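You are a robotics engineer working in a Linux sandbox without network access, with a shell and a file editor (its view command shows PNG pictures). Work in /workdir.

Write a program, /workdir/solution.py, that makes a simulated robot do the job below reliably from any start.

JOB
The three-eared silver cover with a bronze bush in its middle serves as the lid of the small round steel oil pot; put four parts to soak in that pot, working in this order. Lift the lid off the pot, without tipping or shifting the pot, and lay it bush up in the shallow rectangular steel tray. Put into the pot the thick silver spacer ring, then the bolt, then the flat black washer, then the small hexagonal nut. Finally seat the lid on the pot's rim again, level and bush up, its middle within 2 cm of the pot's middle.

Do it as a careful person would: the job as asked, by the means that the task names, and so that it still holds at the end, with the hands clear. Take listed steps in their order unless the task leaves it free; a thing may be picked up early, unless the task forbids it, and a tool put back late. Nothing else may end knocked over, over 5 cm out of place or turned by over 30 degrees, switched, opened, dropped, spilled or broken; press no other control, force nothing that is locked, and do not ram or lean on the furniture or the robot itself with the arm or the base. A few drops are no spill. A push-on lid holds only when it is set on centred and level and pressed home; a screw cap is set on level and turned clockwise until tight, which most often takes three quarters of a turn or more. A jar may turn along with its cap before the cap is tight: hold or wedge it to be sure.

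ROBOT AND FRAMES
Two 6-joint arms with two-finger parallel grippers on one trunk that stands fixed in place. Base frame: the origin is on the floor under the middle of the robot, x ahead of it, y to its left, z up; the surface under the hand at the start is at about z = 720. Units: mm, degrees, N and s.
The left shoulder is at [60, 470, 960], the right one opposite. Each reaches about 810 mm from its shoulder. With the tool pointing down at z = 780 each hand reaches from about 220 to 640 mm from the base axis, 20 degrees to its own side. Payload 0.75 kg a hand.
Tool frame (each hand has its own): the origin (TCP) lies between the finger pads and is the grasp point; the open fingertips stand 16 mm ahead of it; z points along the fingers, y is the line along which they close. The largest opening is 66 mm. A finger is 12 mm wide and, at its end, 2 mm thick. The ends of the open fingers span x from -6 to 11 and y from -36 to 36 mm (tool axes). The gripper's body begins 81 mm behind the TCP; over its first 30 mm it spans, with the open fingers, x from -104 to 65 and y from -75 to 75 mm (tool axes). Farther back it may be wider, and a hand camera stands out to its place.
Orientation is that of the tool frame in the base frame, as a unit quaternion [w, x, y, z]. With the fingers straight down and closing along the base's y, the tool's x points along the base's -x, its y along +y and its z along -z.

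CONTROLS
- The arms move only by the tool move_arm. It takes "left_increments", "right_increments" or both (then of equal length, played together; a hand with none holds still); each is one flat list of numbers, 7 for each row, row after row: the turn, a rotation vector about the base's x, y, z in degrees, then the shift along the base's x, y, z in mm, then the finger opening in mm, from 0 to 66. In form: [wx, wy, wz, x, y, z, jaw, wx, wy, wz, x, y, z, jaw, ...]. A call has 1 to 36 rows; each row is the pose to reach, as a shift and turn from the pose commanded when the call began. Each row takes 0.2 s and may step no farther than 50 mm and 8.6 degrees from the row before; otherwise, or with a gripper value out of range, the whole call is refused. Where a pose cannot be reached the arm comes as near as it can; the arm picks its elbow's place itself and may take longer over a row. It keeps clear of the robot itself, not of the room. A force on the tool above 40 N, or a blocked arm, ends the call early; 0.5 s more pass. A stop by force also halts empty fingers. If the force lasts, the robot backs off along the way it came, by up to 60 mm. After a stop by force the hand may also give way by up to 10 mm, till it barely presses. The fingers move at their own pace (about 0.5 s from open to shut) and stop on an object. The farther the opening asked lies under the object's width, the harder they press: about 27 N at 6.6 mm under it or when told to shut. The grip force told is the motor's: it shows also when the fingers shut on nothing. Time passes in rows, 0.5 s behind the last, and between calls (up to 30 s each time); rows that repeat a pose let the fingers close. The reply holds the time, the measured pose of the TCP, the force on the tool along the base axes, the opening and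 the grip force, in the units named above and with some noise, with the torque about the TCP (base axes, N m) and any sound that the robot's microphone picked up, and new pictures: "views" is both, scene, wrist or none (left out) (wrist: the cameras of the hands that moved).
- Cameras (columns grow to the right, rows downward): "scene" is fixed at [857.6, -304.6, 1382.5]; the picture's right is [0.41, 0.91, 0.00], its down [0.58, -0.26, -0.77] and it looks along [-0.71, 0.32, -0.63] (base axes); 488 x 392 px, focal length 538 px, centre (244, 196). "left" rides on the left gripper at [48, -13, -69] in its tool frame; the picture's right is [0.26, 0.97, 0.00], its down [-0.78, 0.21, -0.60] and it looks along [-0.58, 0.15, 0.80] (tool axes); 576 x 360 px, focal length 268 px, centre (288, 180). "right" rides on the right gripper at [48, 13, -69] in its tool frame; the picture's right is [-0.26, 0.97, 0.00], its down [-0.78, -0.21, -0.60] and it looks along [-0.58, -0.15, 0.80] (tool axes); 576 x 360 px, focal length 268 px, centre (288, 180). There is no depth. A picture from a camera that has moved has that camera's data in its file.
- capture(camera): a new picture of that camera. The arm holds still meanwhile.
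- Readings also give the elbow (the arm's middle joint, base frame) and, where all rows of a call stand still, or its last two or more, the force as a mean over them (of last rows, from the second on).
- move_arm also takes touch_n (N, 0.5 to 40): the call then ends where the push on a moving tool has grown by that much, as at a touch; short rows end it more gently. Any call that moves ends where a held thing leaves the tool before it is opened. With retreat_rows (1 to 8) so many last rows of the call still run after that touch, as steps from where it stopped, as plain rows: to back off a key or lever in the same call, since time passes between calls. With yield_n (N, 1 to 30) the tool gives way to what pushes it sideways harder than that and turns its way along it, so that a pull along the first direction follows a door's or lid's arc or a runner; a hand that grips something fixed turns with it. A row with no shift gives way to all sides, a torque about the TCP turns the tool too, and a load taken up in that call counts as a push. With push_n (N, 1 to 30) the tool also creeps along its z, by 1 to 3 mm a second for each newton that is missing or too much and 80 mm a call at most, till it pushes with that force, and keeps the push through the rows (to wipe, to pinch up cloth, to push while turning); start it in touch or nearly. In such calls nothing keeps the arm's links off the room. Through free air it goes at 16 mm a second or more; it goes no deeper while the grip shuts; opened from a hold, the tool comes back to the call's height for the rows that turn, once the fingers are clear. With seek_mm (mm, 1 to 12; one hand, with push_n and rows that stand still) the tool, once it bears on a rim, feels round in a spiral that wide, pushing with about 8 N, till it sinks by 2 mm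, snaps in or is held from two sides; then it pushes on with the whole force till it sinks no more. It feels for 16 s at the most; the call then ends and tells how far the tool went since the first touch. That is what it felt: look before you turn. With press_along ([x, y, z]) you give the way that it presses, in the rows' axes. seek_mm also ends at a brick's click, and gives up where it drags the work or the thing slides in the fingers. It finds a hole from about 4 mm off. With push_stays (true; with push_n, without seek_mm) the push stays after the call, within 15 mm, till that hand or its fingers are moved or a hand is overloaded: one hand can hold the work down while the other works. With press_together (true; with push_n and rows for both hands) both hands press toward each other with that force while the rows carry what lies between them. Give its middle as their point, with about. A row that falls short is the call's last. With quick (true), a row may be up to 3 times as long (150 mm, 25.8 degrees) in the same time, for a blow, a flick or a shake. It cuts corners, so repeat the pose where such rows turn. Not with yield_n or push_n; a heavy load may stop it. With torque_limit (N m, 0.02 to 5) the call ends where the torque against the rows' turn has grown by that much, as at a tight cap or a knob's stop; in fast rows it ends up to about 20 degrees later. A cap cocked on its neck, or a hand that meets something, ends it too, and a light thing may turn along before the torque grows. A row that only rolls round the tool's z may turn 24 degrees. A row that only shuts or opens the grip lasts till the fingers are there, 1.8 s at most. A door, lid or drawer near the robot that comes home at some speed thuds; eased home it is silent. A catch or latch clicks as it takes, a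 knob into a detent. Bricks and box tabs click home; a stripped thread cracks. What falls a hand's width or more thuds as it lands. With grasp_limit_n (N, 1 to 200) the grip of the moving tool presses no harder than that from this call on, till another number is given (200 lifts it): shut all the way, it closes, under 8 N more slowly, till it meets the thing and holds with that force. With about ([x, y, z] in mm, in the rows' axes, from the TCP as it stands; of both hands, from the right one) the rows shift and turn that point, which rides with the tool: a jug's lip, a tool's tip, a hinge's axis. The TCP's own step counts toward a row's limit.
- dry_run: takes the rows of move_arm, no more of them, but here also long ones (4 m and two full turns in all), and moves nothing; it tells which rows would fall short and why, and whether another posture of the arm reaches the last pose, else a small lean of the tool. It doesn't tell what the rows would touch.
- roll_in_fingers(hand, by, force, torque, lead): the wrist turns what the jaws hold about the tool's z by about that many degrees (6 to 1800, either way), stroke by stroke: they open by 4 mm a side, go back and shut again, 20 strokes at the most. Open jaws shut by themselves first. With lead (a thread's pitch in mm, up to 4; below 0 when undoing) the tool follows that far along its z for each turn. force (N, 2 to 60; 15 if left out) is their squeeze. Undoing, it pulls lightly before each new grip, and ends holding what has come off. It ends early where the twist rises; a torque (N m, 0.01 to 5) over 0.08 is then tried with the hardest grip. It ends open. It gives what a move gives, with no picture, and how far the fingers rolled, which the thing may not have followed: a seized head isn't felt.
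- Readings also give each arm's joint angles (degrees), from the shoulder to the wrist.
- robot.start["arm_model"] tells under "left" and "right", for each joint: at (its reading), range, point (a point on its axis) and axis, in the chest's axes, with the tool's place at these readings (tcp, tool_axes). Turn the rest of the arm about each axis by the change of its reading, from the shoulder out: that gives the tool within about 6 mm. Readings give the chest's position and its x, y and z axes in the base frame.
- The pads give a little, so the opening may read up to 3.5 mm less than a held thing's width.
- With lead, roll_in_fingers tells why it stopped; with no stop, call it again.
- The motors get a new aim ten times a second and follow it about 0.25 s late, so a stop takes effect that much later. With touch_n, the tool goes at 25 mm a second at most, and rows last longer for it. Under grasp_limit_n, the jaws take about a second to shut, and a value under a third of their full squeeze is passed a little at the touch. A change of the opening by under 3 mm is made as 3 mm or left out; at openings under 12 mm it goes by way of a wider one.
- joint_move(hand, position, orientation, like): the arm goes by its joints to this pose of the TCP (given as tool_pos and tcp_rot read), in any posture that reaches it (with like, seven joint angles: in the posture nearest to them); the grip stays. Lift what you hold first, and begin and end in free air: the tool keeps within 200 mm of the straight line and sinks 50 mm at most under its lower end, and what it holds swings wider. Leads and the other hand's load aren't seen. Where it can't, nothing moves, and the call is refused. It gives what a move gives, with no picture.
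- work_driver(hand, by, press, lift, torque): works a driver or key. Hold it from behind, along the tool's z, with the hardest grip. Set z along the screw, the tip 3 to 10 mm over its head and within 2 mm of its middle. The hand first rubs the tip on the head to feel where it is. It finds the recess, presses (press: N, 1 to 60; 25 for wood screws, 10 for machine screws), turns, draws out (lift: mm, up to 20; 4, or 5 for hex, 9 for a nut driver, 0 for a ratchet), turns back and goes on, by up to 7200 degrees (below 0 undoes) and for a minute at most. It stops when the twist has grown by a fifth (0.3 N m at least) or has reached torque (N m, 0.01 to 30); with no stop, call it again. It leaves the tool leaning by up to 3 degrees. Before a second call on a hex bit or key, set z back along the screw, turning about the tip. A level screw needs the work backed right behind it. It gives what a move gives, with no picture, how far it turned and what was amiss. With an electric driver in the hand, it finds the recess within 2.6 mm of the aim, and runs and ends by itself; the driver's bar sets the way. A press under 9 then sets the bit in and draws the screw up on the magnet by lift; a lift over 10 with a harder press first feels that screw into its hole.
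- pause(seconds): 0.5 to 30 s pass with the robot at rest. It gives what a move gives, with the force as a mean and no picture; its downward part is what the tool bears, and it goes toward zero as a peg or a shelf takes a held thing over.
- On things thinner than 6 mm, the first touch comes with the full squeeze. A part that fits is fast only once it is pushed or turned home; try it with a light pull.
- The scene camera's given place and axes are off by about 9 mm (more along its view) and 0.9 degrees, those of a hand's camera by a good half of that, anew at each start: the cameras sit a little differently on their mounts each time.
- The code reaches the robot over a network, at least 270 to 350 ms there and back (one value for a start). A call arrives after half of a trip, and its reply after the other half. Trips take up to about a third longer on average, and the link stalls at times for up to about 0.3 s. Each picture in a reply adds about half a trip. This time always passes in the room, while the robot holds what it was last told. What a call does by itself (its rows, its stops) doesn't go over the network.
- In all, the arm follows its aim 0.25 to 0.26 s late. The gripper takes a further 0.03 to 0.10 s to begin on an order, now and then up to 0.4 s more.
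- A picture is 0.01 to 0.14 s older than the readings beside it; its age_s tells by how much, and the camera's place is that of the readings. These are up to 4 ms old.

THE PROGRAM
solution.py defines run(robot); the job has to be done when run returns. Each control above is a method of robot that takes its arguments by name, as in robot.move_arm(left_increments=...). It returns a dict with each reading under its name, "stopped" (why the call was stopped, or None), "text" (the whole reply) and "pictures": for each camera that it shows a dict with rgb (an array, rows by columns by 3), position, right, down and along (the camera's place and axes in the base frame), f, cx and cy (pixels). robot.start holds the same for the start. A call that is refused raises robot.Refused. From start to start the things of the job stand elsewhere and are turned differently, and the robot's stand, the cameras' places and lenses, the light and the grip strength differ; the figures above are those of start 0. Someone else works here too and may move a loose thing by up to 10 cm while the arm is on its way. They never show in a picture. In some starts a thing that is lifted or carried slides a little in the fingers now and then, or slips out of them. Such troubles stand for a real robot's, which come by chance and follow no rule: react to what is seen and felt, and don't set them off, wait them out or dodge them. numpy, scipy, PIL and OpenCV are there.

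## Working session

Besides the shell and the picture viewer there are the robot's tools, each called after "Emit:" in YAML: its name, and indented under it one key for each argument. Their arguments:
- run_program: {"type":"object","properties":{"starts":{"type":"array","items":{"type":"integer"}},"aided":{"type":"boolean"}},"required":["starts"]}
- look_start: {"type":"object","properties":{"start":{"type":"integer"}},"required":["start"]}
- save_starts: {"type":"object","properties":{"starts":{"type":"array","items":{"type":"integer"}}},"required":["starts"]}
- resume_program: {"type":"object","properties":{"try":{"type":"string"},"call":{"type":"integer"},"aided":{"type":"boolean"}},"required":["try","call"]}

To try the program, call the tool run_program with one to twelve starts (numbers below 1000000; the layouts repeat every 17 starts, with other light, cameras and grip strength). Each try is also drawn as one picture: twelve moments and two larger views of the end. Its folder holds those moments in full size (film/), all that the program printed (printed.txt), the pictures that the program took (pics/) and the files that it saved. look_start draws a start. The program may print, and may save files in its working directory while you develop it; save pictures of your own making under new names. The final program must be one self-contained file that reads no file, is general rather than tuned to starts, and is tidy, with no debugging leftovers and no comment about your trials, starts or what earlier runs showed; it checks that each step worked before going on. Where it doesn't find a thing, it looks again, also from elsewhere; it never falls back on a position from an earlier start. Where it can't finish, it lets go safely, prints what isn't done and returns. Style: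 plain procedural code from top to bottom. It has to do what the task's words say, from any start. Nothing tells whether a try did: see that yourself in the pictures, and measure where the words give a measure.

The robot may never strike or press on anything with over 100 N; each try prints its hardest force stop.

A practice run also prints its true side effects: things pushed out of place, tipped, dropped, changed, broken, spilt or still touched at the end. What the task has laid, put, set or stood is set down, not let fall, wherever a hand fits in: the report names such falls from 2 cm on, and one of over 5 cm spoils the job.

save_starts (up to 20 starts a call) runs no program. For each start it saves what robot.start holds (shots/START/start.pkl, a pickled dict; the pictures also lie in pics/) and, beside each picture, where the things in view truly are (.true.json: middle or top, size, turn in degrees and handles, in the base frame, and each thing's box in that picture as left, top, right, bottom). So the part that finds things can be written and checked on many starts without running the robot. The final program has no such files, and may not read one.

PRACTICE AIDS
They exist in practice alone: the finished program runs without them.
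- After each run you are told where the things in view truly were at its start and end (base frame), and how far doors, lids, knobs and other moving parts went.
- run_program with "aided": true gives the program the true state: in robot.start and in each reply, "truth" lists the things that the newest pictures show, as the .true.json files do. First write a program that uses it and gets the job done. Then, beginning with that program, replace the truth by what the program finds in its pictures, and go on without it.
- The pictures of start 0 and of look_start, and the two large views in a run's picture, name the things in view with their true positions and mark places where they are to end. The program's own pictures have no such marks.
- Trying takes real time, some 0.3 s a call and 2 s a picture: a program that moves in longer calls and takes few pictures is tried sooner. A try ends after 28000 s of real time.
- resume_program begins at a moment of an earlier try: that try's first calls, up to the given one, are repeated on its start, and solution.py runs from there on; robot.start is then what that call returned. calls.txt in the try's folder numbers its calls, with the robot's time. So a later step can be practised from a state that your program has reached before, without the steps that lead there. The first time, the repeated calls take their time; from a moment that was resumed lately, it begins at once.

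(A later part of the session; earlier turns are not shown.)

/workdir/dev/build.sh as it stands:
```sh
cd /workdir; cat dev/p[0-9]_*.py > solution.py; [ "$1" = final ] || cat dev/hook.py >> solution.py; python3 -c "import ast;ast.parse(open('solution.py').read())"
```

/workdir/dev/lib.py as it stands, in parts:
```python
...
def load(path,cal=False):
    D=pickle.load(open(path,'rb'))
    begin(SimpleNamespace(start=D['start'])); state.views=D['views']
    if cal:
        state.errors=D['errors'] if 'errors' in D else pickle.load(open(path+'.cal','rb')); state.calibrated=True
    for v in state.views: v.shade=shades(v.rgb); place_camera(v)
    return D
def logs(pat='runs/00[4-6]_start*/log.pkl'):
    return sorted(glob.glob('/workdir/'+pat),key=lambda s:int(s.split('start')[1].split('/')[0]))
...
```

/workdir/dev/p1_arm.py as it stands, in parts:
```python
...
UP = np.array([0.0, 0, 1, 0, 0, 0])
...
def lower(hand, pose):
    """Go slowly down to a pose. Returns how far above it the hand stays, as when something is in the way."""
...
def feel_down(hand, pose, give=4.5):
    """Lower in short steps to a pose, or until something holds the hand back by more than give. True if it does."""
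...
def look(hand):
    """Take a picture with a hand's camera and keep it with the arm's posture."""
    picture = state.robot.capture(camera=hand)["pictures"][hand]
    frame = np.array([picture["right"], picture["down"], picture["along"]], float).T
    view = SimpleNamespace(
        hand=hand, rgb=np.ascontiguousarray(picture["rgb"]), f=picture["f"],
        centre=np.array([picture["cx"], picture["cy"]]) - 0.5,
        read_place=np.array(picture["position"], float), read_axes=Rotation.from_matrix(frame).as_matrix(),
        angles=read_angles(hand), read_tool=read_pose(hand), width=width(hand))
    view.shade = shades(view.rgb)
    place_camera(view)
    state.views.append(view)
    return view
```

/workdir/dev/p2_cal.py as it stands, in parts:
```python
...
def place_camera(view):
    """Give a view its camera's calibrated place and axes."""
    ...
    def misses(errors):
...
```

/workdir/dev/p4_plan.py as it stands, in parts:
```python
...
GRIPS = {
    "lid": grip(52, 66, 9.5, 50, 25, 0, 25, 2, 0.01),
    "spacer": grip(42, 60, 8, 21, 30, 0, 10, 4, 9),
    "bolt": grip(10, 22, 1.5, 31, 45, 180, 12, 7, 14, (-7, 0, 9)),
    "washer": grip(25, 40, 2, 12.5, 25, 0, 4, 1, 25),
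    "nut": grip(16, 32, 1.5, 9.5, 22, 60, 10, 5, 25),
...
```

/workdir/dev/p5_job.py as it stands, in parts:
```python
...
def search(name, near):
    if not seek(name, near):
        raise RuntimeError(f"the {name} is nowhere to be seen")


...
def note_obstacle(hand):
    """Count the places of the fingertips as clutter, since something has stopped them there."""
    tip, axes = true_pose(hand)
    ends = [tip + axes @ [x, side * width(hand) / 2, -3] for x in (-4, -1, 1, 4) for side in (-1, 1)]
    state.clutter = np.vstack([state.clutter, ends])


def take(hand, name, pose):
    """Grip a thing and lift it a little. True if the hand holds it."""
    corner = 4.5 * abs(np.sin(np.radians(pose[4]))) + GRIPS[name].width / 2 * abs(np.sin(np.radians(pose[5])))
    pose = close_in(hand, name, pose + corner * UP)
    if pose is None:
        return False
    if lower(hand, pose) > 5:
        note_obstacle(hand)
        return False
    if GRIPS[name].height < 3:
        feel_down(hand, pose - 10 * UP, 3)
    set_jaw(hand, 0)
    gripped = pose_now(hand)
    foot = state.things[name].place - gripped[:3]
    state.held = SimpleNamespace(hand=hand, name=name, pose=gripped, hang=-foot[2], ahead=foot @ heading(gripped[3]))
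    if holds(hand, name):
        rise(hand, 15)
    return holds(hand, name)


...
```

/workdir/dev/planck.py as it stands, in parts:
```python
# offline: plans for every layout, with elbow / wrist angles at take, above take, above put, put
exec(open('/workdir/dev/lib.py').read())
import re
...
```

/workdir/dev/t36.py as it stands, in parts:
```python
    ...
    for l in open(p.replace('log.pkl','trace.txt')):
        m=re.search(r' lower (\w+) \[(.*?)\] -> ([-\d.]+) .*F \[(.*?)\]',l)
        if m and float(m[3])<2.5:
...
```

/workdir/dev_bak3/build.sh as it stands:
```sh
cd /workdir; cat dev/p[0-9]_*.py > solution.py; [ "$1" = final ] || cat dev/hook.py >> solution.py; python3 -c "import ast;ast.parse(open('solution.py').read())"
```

```bash
cd /workdir; python3 dev/audit.py 021
```

```text
67    lid off 6 dz 0 tilt 0 | s r7 z732 fall 24 | b r6 z748 fall 6 | w r10 z750 fall 6 | n r27 z747 fall 13 | slips 0 t 523.4 
72    lid off 1 dz 0 tilt 0 | s r1 z732 fall 21 | b r5 z747 fall 4 | w r15 z745 fall 6 | n r30 z732 fall 24 | slips 0 t 666.3 
       53 141.7 take right lid [404.2 -88.3 775.6  80.   27.    0. ] -> False 
      173 398.7    MOVED black steel washer [289.0, -89.0, 721.0] yaw 158.0 tilt 0 from [326.0, -128.0, 721.0], hand 34 away
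      174 401.4 close_in right washer [ 330.3 -129.4  718.1   30.     0.     0. ] -> None 
      174 401.4 take right washer [ 330.3 -129.4  718.1   30.     0.     0. ] -> False 
      255 560.5 take right lid [293.6 150.1 730.5  70.   27.    0. ] -> False 
85    lid off 1 dz 0 tilt 0 | s r3 z732 fall 21 | b r8 z747 fall 2 | w r9 z741 fall 11 | n r5 z748 fall 5 | slips 0 t 598.8 
      191 423.7    MOVED nut [283.0, -1.0, 724.0] yaw -73.0 tilt 0 from [289.0, 69.0, 724.0], hand 33 away
      192 426.5 close_in right nut [289.5  65.8 720.8 105.    9.    0. ] -> None 
      192 426.5 take right nut [289.5  65.8 720.1 105.    9.    0. ] -> False 
91    lid off 1 dz 0 tilt 0 | s r2 z732 fall 23 | b r3 z747 fall 2 | w r19 z742 fall 9 | n r30 z732 fall 26 | slips 0 t 575.6 
95    lid off 1 dz 0 tilt 0 | s r11 z732 fall 26 | b r5 z747 fall 7 | w r25 z733 fall 19 | n r13 z749 fall 5 | slips 1 t 621.1 
       89 219.2 STOP stopped in row 5 (left hand): the held thing left the tool; the commanded pose is now the measured one
       90 223.5 take left spacer [350.2 -90.  726.9 -60.   18.    0. ] -> False 
      105 261.9    MOVED steel spacer [385.0, -148.0, 728.0] yaw 13.0 tilt 0 from [357.0, -94.0, 728.0], hand 73 away
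      106 264.2    MOVED steel spacer [394.0, -166.0, 728.0] yaw 13.0 tilt 0 from [385.0, -148.0, 728.0], hand 105 away
      106 264.2 close_in left spacer [350.  -91.5 728.2 -60.   18.    0. ] -> None 
      106 264.2 take left spacer [350.  -91.5 726.9 -60.   18.    0. ] -> False 
96    lid off 4 dz 0 tilt 0 | s r9 z732 fall 20 | b r4 z747 fall 3 | w r17 z741 fall 10 | n r15 z748 fall 7 | slips 0 t 532.5 
98    lid off 1 dz 0 tilt 0 | s r11 z732 fall 18 | b r7 z748 fall 14 | w r24 z725 fall 37 | n r24 z731 fall 25 | slips 0 t 559.9 
       81 204.8    MOVED steel spacer [381.0, -167.0, 728.0] yaw -115.0 tilt 0 from [407.0, -95.0, 728.0], hand 68 away
       82 207.1 close_in left spacer [411.9 -98.6 726.8 -60.   30.    0. ] -> None 
       82 207.1 take left spacer [411.9 -98.6 724.6 -60.   30.    0. ] -> False 
99    lid off 1 dz 0 tilt 0 | s r3 z732 fall 21 | b r8 z746 fall 5 | w r18 z741 fall 10 | n r27 z728 fall 26 | slips 0 t 530.2 
```

```bash
cd /workdir && awk '$1>=44 && $1<=72' runs/021_start72/trace.txt | cut -c1-170; echo ...; awk '$1>=248 && $1<=274' runs/021_start72/trace.txt | cut -c1-170
```

```text
 44  93.9 find lid [20] [440.   0.] 450 724.0 -> None 
 44  93.9 find lid [20] [440.   0.] 450 739.3 -> None 
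 44  93.9 find lid [20] [440.   0.] 450 754.7 -> None 
 44  93.9 find lid [20] [440.   0.] 450 770.0 -> lid[403.1 -88.2 770. ] y0 s0.72 
 44  93.9 at_best_height lid[403.1 -88.2 770. ] y0 s0.72 [20] 12 -> lid[404.2 -88.3 766.1] y0 s0.76 
 44  93.9 find tray [20] [440.   0.] 450 716.1 -> tray[292.8 149.1 716.1] y125 s0.59 
 44  93.9 find spacer [20] [440.   0.] 450 716.1  -> spacer[ 373.3 -198.2  716.1] y0 s0.75 
 44  93.9 find bolt [20] [440.   0.] 450 716.1  -> bolt[ 253.1 -169.7  716.1] y219 s0.53 
 44  93.9 find washer [20] [440.   0.] 450 716.1  -> washer[ 330.3 -129.4  716.1] y0 s0.84 
 44  93.9 find nut [20] [440.   0.] 450 716.1  -> nut[ 316.9 -187.5  716.1] y25 s0.77 
 46 128.0 allowed right [404.2 -88.3 775.6  80.   27.    0. ] -> True 
 47 128.0 allowed right [292.8 149.1 729.6  70.   27.    0. ] -> True 
 50 136.4 look right close_in view 20
 50 136.4 find lid [1] [404.2 -88.3 766.1] 30 766.1 -> lid[405.2 -85.1 766.1] y0 s0.77 
 52 139.3 look right close_in view 21
 52 139.3 close_in right lid [404.2 -88.3 777.6  80.   27.    0. ] -> [405.1 -84.7 777.6  80.   27.    0. ] 
 53 139.3    truth bearing end cover [402.0, -83.0, 780.0] yaw -91.0 tilt 0 
 53 141.7 lower right [405.1 -84.7 777.6  80.   27.    0. ] -> 6.1 miss [2.7 1.6 6.1] w 66.0 F [-11. -11.  11.]
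 53 141.7 take right lid [404.2 -88.3 775.6  80.   27.    0. ] -> False 
 55 144.1 set_jaw right 66 -> None miss [2.8 2.  6.3] w 66.0 F [ 3.  2. -2.]
 56 146.9 rise right 50 -> None miss [0.7 0.1 0.6] w 66.0 F [ -1.  -1. -10.]
 58 151.2 look right look_round view 22
 60 155.7 look right look_round view 23
 62 162.3 look right look_round view 24
 62 162.3 find lid [3] [405.1 -84.7 766.1] 130 720.1 -> None 
 62 162.3 find lid [3] [405.1 -84.7 766.1] 130 735.4 -> None 
 62 162.3 find lid [3] [405.1 -84.7 766.1] 130 750.7 -> lid[410.4 -82.1 750.7] y0 s0.46 
 62 162.3 find lid [3] [405.1 -84.7 766.1] 130 766.1 -> lid[406.8 -85.1 766.1] y0 s0.73 
 62 162.3 at_best_height lid[406.8 -85.1 766.1] y0 s0.73 [3] 12 -> lid[405.3 -85.2 768.7] y0 s0.77 
 62 162.3 seek lid [405.1 -84.7 766.1] -> True 
 63 162.3 allowed right [405.3 -85.2 778.2  30.   27.    0. ] -> True 
 64 162.3 allowed right [292.8 149.1 729.6  70.   27.    0. ] -> True 
 67 171.7 look right close_in view 25
 67 171.7 find lid [1] [405.3 -85.2 768.7] 30 768.7 -> lid[405.  -85.1 768.7] y0 s0.81 
 69 174.4 look right close_in view 26
 69 174.4 close_in right lid [405.3 -85.2 780.3  30.   27.    0. ] -> [405.7 -84.8 780.3  30.   27.    0. ] 
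 70 177.2 lower right [405.7 -84.8 780.3  30.   27.    0. ] -> 3.4 miss [0.2 1.9 3.4] w 66.0 F [-6. -6.  7.]
 72 178.2    truth bearing end cover [406.0, -81.0, 780.0] yaw -88.0 tilt 0 
 72 179.8 set_jaw right 0 -> None miss [1.2 1.6 3.7] w 50.4 F [6. 5. 0.]
...
248 545.2 allowed right [293.6 150.1 730.5  70.   27.    0. ] -> True 
249 545.2 allowed right [406.5 -87.1 775.6  20.   27.    0. ] -> True 
252 554.9 look right close_in view 65
252 554.9 find lid [1] [293.6 150.1 721. ] 30 721.0 -> lid[294.7 152.7 721. ] y0 s0.77 
254 557.8 look right close_in view 66
254 557.8 close_in right lid [293.6 150.1 732.5  70.   27.    0. ] -> [294.8 153.3 732.5  70.   27.    0. ] 
255 557.8    truth bearing end cover [289.0, 154.0, 734.0] yaw -46.0 tilt 0 
255 560.5 lower right [294.8 153.3 732.5  70.   27.    0. ] -> 5.8 miss [-0.3  3.   5.8] w 66.0 F [-11. -28.   8.]
255 560.5 take right lid [293.6 150.1 730.5  70.   27.    0. ] -> False 
257 562.9 set_jaw right 66 -> None miss [-0.5  3.2  6.2] w 66.0 F [-0.  2. -2.]
258 565.7 rise right 50 -> None miss [-0.2  1.3  1.4] w 66.0 F [ 4.  6. -8.]
262 578.0 look left look_round view 67
264 583.0 look left look_round view 68
267 591.3 look left look_round view 69
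267 591.3 find lid [3] [294.8 153.3 721. ] 130 720.1 -> lid[294.2 152.9 720.1] y0 s0.71 
267 591.3 find lid [3] [294.8 153.3 721. ] 130 735.4 -> None 
267 591.3 find lid [3] [294.8 153.3 721. ] 130 750.7 -> None 
267 591.3 find lid [3] [294.8 153.3 721. ] 130 766.1 -> None 
267 591.3 at_best_height lid[294.2 152.9 720.1] y0 s0.71 [3] 12 -> lid[294.2 152.9 721.1] y0 s0.74 
267 591.3 seek lid [294.8 153.3 721. ] -> True 
268 591.3 allowed left [294.2 152.9 730.6   0.   24.    0. ] -> True 
269 591.3 allowed left [406.5 -87.1 775.6 -50.   24.    0. ] -> True 
273 603.8 look left close_in view 70
273 603.8 find lid [1] [294.2 152.9 721.1] 30 721.1 -> lid[295.6 153.3 721.1] y0 s0.80 
```

```bash
cd /workdir && grep -E "feel_down|set_jaw \w+ 0|lower_lid|set_down" runs/021_start72/trace.txt | cut -c1-170; cat > dev/t37.py <<'EOF'
# touch height vs. vision, per run: where the fingers met the bench (feel_down in take)
exec(open('/workdir/dev/lib.py').read())
import re
V=lambda s:np.array(s.split(),float)
for p in logs('runs/02[01]_start*/log.pkl')+logs('runs/019_start*/log.pkl'):
    D=pickle.load(open(p,'rb')); s=p.split('start')[1].split('/')[0]; out=[]
    L=open(p.replace('log.pkl','trace.txt')).read().split('\n')
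    for i,l in enumerate(L):
        m=re.search(r'feel_down (\w+) \[(.*?)\] 3 -> True',l)
        if m:
            k=[re.search(r'lower (\w+) \[(.*?)\] -> ([-\d.]+)',x) for x in L[i-3:i]]; k=[x for x in k if x][-1]
            P=V(k[2]); out.append('%s%+.1f(t%d)'%(m[1][0],P[2]+float(k[3])-4.5*abs(np.sin(np.radians(P[4])))-D['bench'],P[4]))
    print(s,int(s)%17,'bench %.1f'%D['bench'],' '.join(out),'| cam',D['errors']['left'][8:11].round(1),D['errors']['right'][8:11].round(1))
EOF
python3 dev/t37.py
```

```text
 72 179.8 set_jaw right 0 -> None miss [1.2 1.6 3.7] w 50.4 F [6. 5. 0.]
 78 198.1 look right lower_lid view 28
 81 206.0 feel_down right [291.2 146.5 722.3  70.   27.    0. ] -> True miss [1.2 1.4 5.1] w 50.2 F [-1. -3.  7.]
 81 206.0 set_down right lid [291.2 146.5 735.3  70.   27.    0. ] -> True 
 81 206.0 lower_lid right [292.8 149.1 729.6  70.   27.    0. ] tray [292.8 149.1 720.1] -> True 
108 270.0 set_jaw right 0 -> None miss [0.6 1.1 1.1] w 41.2 F [-4. -4.  1.]
120 291.1 feel_down right [406.3 -87.3 749.2  10.    0.    0. ] -> False miss [1.8 0.6 1. ] w 41.2 F [-0. -0.  3.]
141 338.0 feel_down right [ 258.9 -165.8  708.3   39.    -9.     0. ] 3 -> True miss [0.3 0.5 4.8] w 22.0 F [-1. -4. 18.]
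143 340.6 set_jaw right 0 -> None miss [0.2 0.3 5. ] w 8.4 F [ 1. -0. -1.]
156 365.2 feel_down right [413.9 -87.3 733.9  -0.    3.    0. ] -> True miss [2.1 2.  4.7] w 8.4 F [-2. -2.  8.]
193 437.3 feel_down right [293.  -90.  708.1  70.    0.    0. ] 3 -> True miss [ 0.9 -1.3  4.6] w 40.0 F [ -7. -15.  19.]
195 439.9 set_jaw right 0 -> None miss [ 1.4 -1.   5. ] w 23.8 F [1. 2. 1.]
207 462.3 feel_down right [407.2 -87.2 736.3   0.    3.    0. ] -> True miss [1.1 1.  6.7] w 23.8 F [-8. -9. 11.]
228 509.1 feel_down right [ 318.9 -186.8  707.6   25.     0.     0. ] 3 -> True miss [-1.  -0.6  4.8] w 31.0 F [-7. -9. 23.]
230 511.7 set_jaw right 0 -> None miss [-1.1 -0.7  4.9] w 15.2 F [ 0.  1. -0.]
240 530.1 feel_down right [405.9 -86.9 729.    0.    3.    0. ] -> True miss [2.6 2.1 7.5] w 15.2 F [-0. -0. 14.]
278 612.0 set_jaw left 0 -> None miss [ 0.8 -2.1  3.5] w 53.4 F [ 2. -7.  0.]
284 629.4 look left lower_lid view 73
289 639.1 feel_down left [405.6 -85.9 767.9 -50.   24.    0. ] -> True miss [ 2.2 -2.6  6.3] w 53.2 F [-0.  2.  6.]
289 639.1 set_down left lid [405.6 -85.9 780.9 -50.   24.    0. ] -> True 
289 639.1 lower_lid left [406.5 -87.1 775.6 -50.   24.    0. ] pot [406.5 -87.1 766.1] -> True 
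67 16 bench 720.2 r+2.2(t9) r+3.1(t3) r+3.9(t18) | cam [ 1.6 -4.6 17.2] [ 4.3 -0.1  4.4]
67 16 bench 720.5  | cam [ 1.3 -4.7 17. ] [4.1 0.2 3.6]
68 0 bench 716.4 r+3.3(t-6) r+3.2(t0) r+2.2(t6) | cam [ 0.6 -1.2 -0.8] [-0.3 -0.3 -4.3]
72 4 bench 716.1 r+5.9(t-9) r+5.8(t0) r+5.8(t0) | cam [ 2.5  1.1 -2.5] [-0.4  2.9 -6.9]
76 8 bench 719.9 r+2.6(t3) l+0.8(t6) l+2.8(t-9) | cam [-3.   2.7 -7.9] [ 3.8 -2.7  6.4]
78 10 bench 718.8 r+1.7(t6) l+2.0(t0) l+1.5(t3) | cam [-0.8 -3.8 -2.8] [ 2.3 -1.  -6.2]
80 12 bench 719.8 r+2.8(t-3) r+2.4(t0) r+2.9(t0) | cam [-6.3 -5.1 -5.5] [ 1.7  2.8 -6. ]
81 13 bench 717.9 r+2.4(t9) l+1.6(t3) l+0.7(t3) | cam [ 1.5 -0.7  5.3] [-4.7  0.9 13.4]
83 15 bench 718.5 r+1.6(t-3) r+1.2(t0) l+3.2(t9) | cam [ 1.2 -6.1  8.9] [1.6 0.2 1.1]
85 0 bench 718.6 r+2.5(t-3) r+2.8(t0) r+2.6(t0) | cam [ 5.2  1.  -4.7] [-3.5 -1.  -3.9]
91 6 bench 722.3 r+1.8(t0) r-0.0(t0) l+2.1(t3) | cam [ 0.8 -4.4  0.3] [  6.4  -7.4 -12.5]
95 10 bench 718.9 r+2.9(t6) l+1.4(t0) l+1.1(t3) | cam [ 2.9 -1.8  5.4] [-2.7 -0.9  1.8]
96 11 bench 723.1 r+1.0(t6) r+0.2(t0) r+0.4(t3) | cam [-1.1 -0.8 -2.9] [ 2.2 -6.8  5.3]
98 13 bench 716.6 r+4.3(t9) l+1.6(t6) l+2.3(t6) | cam [-2.9  3.5  9.5] [0.  2.5 2.5]
99 14 bench 718.6 r+2.1(t3) r+2.6(t0) l+1.8(t-3) | cam [-2.7 -3.4  2.7] [ 0.5 -0.3  0.8]
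103 1 bench 719.2 r+6.8(t12) r+4.1(t9) r+2.0(t-3) l+2.3(t-3) | cam [3.8 1.5 6.6] [-2.3  0.1 -5.6]
53 2 bench 716.0  | cam [ -0.6  -3.9 -11.3] [-2.9 -2.  -3.1]
56 5 bench 722.2  | cam [-1.3 -4.8 -0.3] [ -1.7   5.7 -10.1]
57 6 bench 722.4  | cam [-0.8  2.5  5.3] [ 9.2  0.4 -0.1]
60 9 bench 720.3  | cam [-1.8  1.3  2.5] [0.4 0.1 7.1]
64 13 bench 717.8  | cam [ 1.3 -3.3  0.5] [-3.2  1.1 -6.5]
66 15 bench 717.8  | cam [ 3.7  4.6 17.6] [ 6.2  6.9 -4.2]
```

```bash
cd /workdir && cat > dev/t38.py <<'EOF'
import re,glob,numpy as np
V=lambda s:np.array(s.split(),float)
n=0
for p in sorted(glob.glob('/workdir/runs/0[12]*_start*/trace.txt')):
    if '/016_' in p: continue
    L=open(p).read().split('\n'); n+=1
    for i,l in enumerate(L):
        if 'left the tool' in l:
            j=max(k for k in range(i) if re.search(r'set_jaw \w+ 0 ',L[k]))
            c=[re.search(r'close_in (\w+) (\w+) \[(.*?)\]',x) for x in L[:j]]; c=[x for x in c if x][-1]
            tr=[re.search(r'(?:truth|MOVED) (.*?) (\[.*?\]) yaw \S+ tilt (\d+)',x) for x in L[j:i+14]]; tr=[(x[2],x[3]) for x in tr if x]
            print(p.split('/')[3],c[2],V(c[3])[:3].round(),'calls after grip',int(l.split()[0])-int(L[j].split()[0]),'row',re.search(r'row (\d+)',l)[1],tr[-1:] )
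print(n)
EOF
python3 dev/t38.py
```

```text
Traceback (most recent call last):
  File "/workdir/dev/t38.py", line 10, in <module>
    c=[re.search(r'close_in (\w+) (\w+) \[(.*?)\]',x) for x in L[:j]]; c=[x for x in c if x][-1]
                                                                         ~~~~~~~~~~~~~~~~~~~^^^^
IndexError: list index out of range
```

```bash
cd /workdir && sed -i "s/if '\/016_' in p: continue/if '\/016_' in p or int(p.split('\/')[3][:3])<13: continue/" dev/t38.py && python3 dev/t38.py
```

```text
013_start30 bolt [ 349. -153.  723.] calls after grip 2 row 5 [('[341.0, -173.0, 729.0]', '0')]
013_start30 bolt [ 348. -174.  723.] calls after grip 2 row 3 [('[348.0, -176.0, 728.0]', '60')]
013_start30 lid [568. 224. 739.] calls after grip 2 row 6 [('[560.0, 226.0, 734.0]', '0')]
017_start48 lid [389. 192. 734.] calls after grip 2 row 4 [('[388.0, 189.0, 734.0]', '0')]
017_start52 washer [ 246. -107.  721.] calls after grip 2 row 15 [('[331.0, -51.0, 721.0]', '180')]
018_start63 lid [323. 249. 736.] calls after grip 2 row 16 [('[342.0, 199.0, 734.0]', '0')]
019_start53 lid [290. 175. 730.] calls after grip 2 row 7 [('[286.0, 172.0, 734.0]', '0')]
019_start56 lid [394. 107. 736.] calls after grip 2 row 5 [('[396.0, 110.0, 734.0]', '0')]
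019_start64 bolt [ 347. -155.  720.] calls after grip 2 row 7 [('[332.0, -250.0, 728.0]', '60')]
019_start64 bolt [ 335. -252.  720.] calls after grip 2 row 8 [('[278.0, -279.0, 728.0]', '60')]
019_start64 bolt [ 282. -280.  721.] calls after grip 2 row 9 [('[219.0, -252.0, 726.0]', '120')]
020_start103 bolt [ 466. -230.  723.] calls after grip 2 row 7 [('[460.0, -207.0, 726.0]', '119')]
020_start78 lid [414. 251. 733.] calls after grip 2 row 4 [('[424.0, 248.0, 734.0]', '0')]
021_start95 spacer [350. -90. 728.] calls after grip 1 row 5 [('[394.0, -166.0, 728.0]', '0')]
49
```

```bash
cd /workdir && python3 - <<'EOF'
p='dev/p5_job.py'; s=open(p).read()
old='''    if lower(hand, pose) > 5:
        note_obstacle(hand)
        return False
    if GRIPS[name].height < 3:
        feel_down(hand, pose - 10 * UP, 3)
'''
new='''    if lower(hand, pose + 3 * UP) > 5:
        note_obstacle(hand)
        return False
    feel_down(hand, pose - (10 if GRIPS[name].height < 3 else 0) * UP, 3)
'''
assert old in s
open(p,'w').write(s.replace(old,new))
EOF
bash dev/build.sh; cat dev/drop.py; grep -E "lower \w+ .*-> " runs/021_start72/trace.txt | sed -n 14,24p | cut -c1-150
```

```text
# ---- development only: deliberate drops
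_rng = np.random.default_rng()
def _drop(hand, name, pose, dist, clear=22):
    """carry, but open the fingers once the tool has gone dist mm"""
    start, end = state.aim[hand].copy(), pose.copy()
    start[2] = end[2] = state.bench + POT_HEIGHT + clear + state.held.hang
    way = way_to(hand, np.array([start, end]), 22)
    gone = np.cumsum([0] + [np.linalg.norm(b[0] - a[0]) for a, b in zip(way, way[1:])])
    k = min(int(np.searchsorted(gone, dist)), len(way) - 3, 30)
    rows = np.array(rows_for(hand, way[:k + 3])[hand + '_increments']).reshape(-1, 7)
    rows[k:, 6] = min(width(hand) + 14, 66)
    state.reply = state.robot.move_arm(**{hand + '_increments': rows.ravel().tolist()})
    state.command[hand] = way[k + 2]
    state.aim[hand] = pose_now(hand)
    send(hand, [state.command[hand]] * 4)
    _log('DROP', name, 'after', round(float(gone[k])))
def _tag(views, tag):
    for v in views: v.tag = tag
def _experiment(robot):
    begin(robot)
    state.bench, state.things, state.opened, state.held, state.pot_seen_at = BENCH, {}, False, None, np.zeros(3)
    take_stock()
    for name in ('nut', 'spacer', 'washer', 'bolt'):
        for i in range({'nut': 4, 'spacer': 3, 'washer': 2, 'bolt': 2}[name]):
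            try:
                home = state.things[name].place
                away = home[:2] - state.things['pot'].place[:2]
                hand, pose = pick_up(name, state.things['pot'].place + [0, 0, 20])
                if np.hypot(*away) < 150: pose[:2] = home[:2] + 120 * (np.array([360, -200]) - home[:2]) / np.hypot(*(np.array([360, -200]) - home[:2]))
                _drop(hand, name, pose, _rng.uniform(30, 100))
                place = put_back()
                views = look_round(place); _tag(views, 'drop ' + name)
                thing = spot(name, views, place, 130)
                t = _T[_N[name]]
                _log('RESULT', name, t['centre'], 'tilt', t['tilt'], 'found', _fmt(thing))
                if not thing: break
                note(thing)
            except RuntimeError as e:
                _log('RESULT', name, e); break
    for i in range(4):
        hand, pose = pick_up('lid', state.things['tray'].place + [0, 0, FLOOR])
        state.opened = True
        _drop(hand, 'lid', pose, _rng.uniform(15, 75))
        place = put_back()
        views = look_round(place, 4); _tag(views, 'drop lid')
        thing = spot('lid', views[:3], place, 130)
        t = _T[_N['lid']]
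        _log('RESULT lid', t['centre'], 'tilt', t['tilt'], 'bush', _T['bronze bush']['centre'], 'pot', _T[_N['pot']]['centre'], 'found', _fmt(thing))
        if t['tilt'] > 5 or not thing: break
        note(thing)
        lay_lid('pot', POT_HEIGHT, 7)
_run = _experiment
119 289.7 lower right [406.3 -87.3 752.9  10.    0.    0. ] -> 0.7 miss [0.5 1.  0.7] w 41.2 F [-3. -3.  4.]
120 291.1 lower right [406.3 -87.3 749.2  10.    0.    0. ] -> 1.0 miss [1.8 0.6 1. ] w 41.2 F [-0. -0.  3.]
139 335.2 lower right [ 258.9 -165.8  718.3   39.    -9.     0. ] -> 4.4 miss [0.4 0.3 4.4] w 21.6 F [ 1. -2. 18.]
140 336.6 lower right [ 258.9 -165.8  720.3   39.    -9.     0. ] -> 2.4 miss [0.4 0.3 2.4] w 21.6 F [-0. -1. 13.]
141 338.0 lower right [ 258.9 -165.8  717.9   39.    -9.     0. ] -> 4.8 miss [0.3 0.5 4.8] w 22.0 F [-1. -4. 18.]
147 352.1 lower right [413.9 -87.3 775.9  -0.    3.    0. ] -> -0.3 miss [-1.1 -0.9 -0.3] w 8.4 F [-4. -2.  5.]
148 353.6 lower right [413.9 -87.3 771.8  -0.    3.    0. ] -> -0.2 miss [ 0.5  0.1 -0.2] w 8.4 F [-1. -1.  6.]
149 355.0 lower right [413.9 -87.3 768.   -0.    3.    0. ] -> 0.3 miss [-0.2 -0.3  0.3] w 8.4 F [-12. -13.   5.]
150 356.4 lower right [413.9 -87.3 764.2  -0.    3.    0. ] -> -0.7 miss [-1.2  0.5 -0.7] w 8.4 F [-10. -11.   3.]
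151 357.8 lower right [413.9 -87.3 760.4  -0.    3.    0. ] -> 1.3 miss [1.8 1.6 1.3] w 8.4 F [-1. -1.  5.]
152 359.4 lower right [413.9 -87.3 756.6  -0.    3.    0. ] -> 0.1 miss [-0.3 -0.9  0.1] w 8.4 F [3. 3. 5.]
```

```bash
cd /workdir && python3 - <<'EOF'
p='dev/p1_arm.py'; s=open(p).read()
if not s.startswith('"""'):
    s='''"""Put four parts to soak in the oil pot.

Both hands first look over the bench. Their pictures calibrate the arms and show where everything is.
The lid then goes into the tray; spacer, bolt, washer and nut go into the pot; the lid goes back on.
Each step is checked by sight and by the fingers, and is done again if it has not worked.
"""
'''+s
open(p,'w').write(s)
p='dev/p2_cal.py'; s=open(p).read()
s=s.replace("        place_camera(view)\n    return misses(errors)\n","        place_camera(view)\n")
open(p,'w').write(s)
EOF
bash dev/build.sh final; python3 -m pyflakes solution.py 2>&1 | head; awk 'length>120' solution.py; wc solution.py; python3 - <<'EOF'
import ast,re
s=open('/workdir/solution.py').read(); t=ast.parse(s)
names=[n.name for n in t.body if isinstance(n,ast.FunctionDef)]+[x.id for n in t.body if isinstance(n,ast.Assign) for tg in n.targets for x in ast.walk(tg) if isinstance(x,ast.Name)]
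print([n for n in names if len(re.findall(r'\b'+n+r'\b',s))<2])
EOF
cp solution.py good_v3.py
```

```text
python3.13: No module named pyflakes
 1147  6838 52685 solution.py
['run']
```

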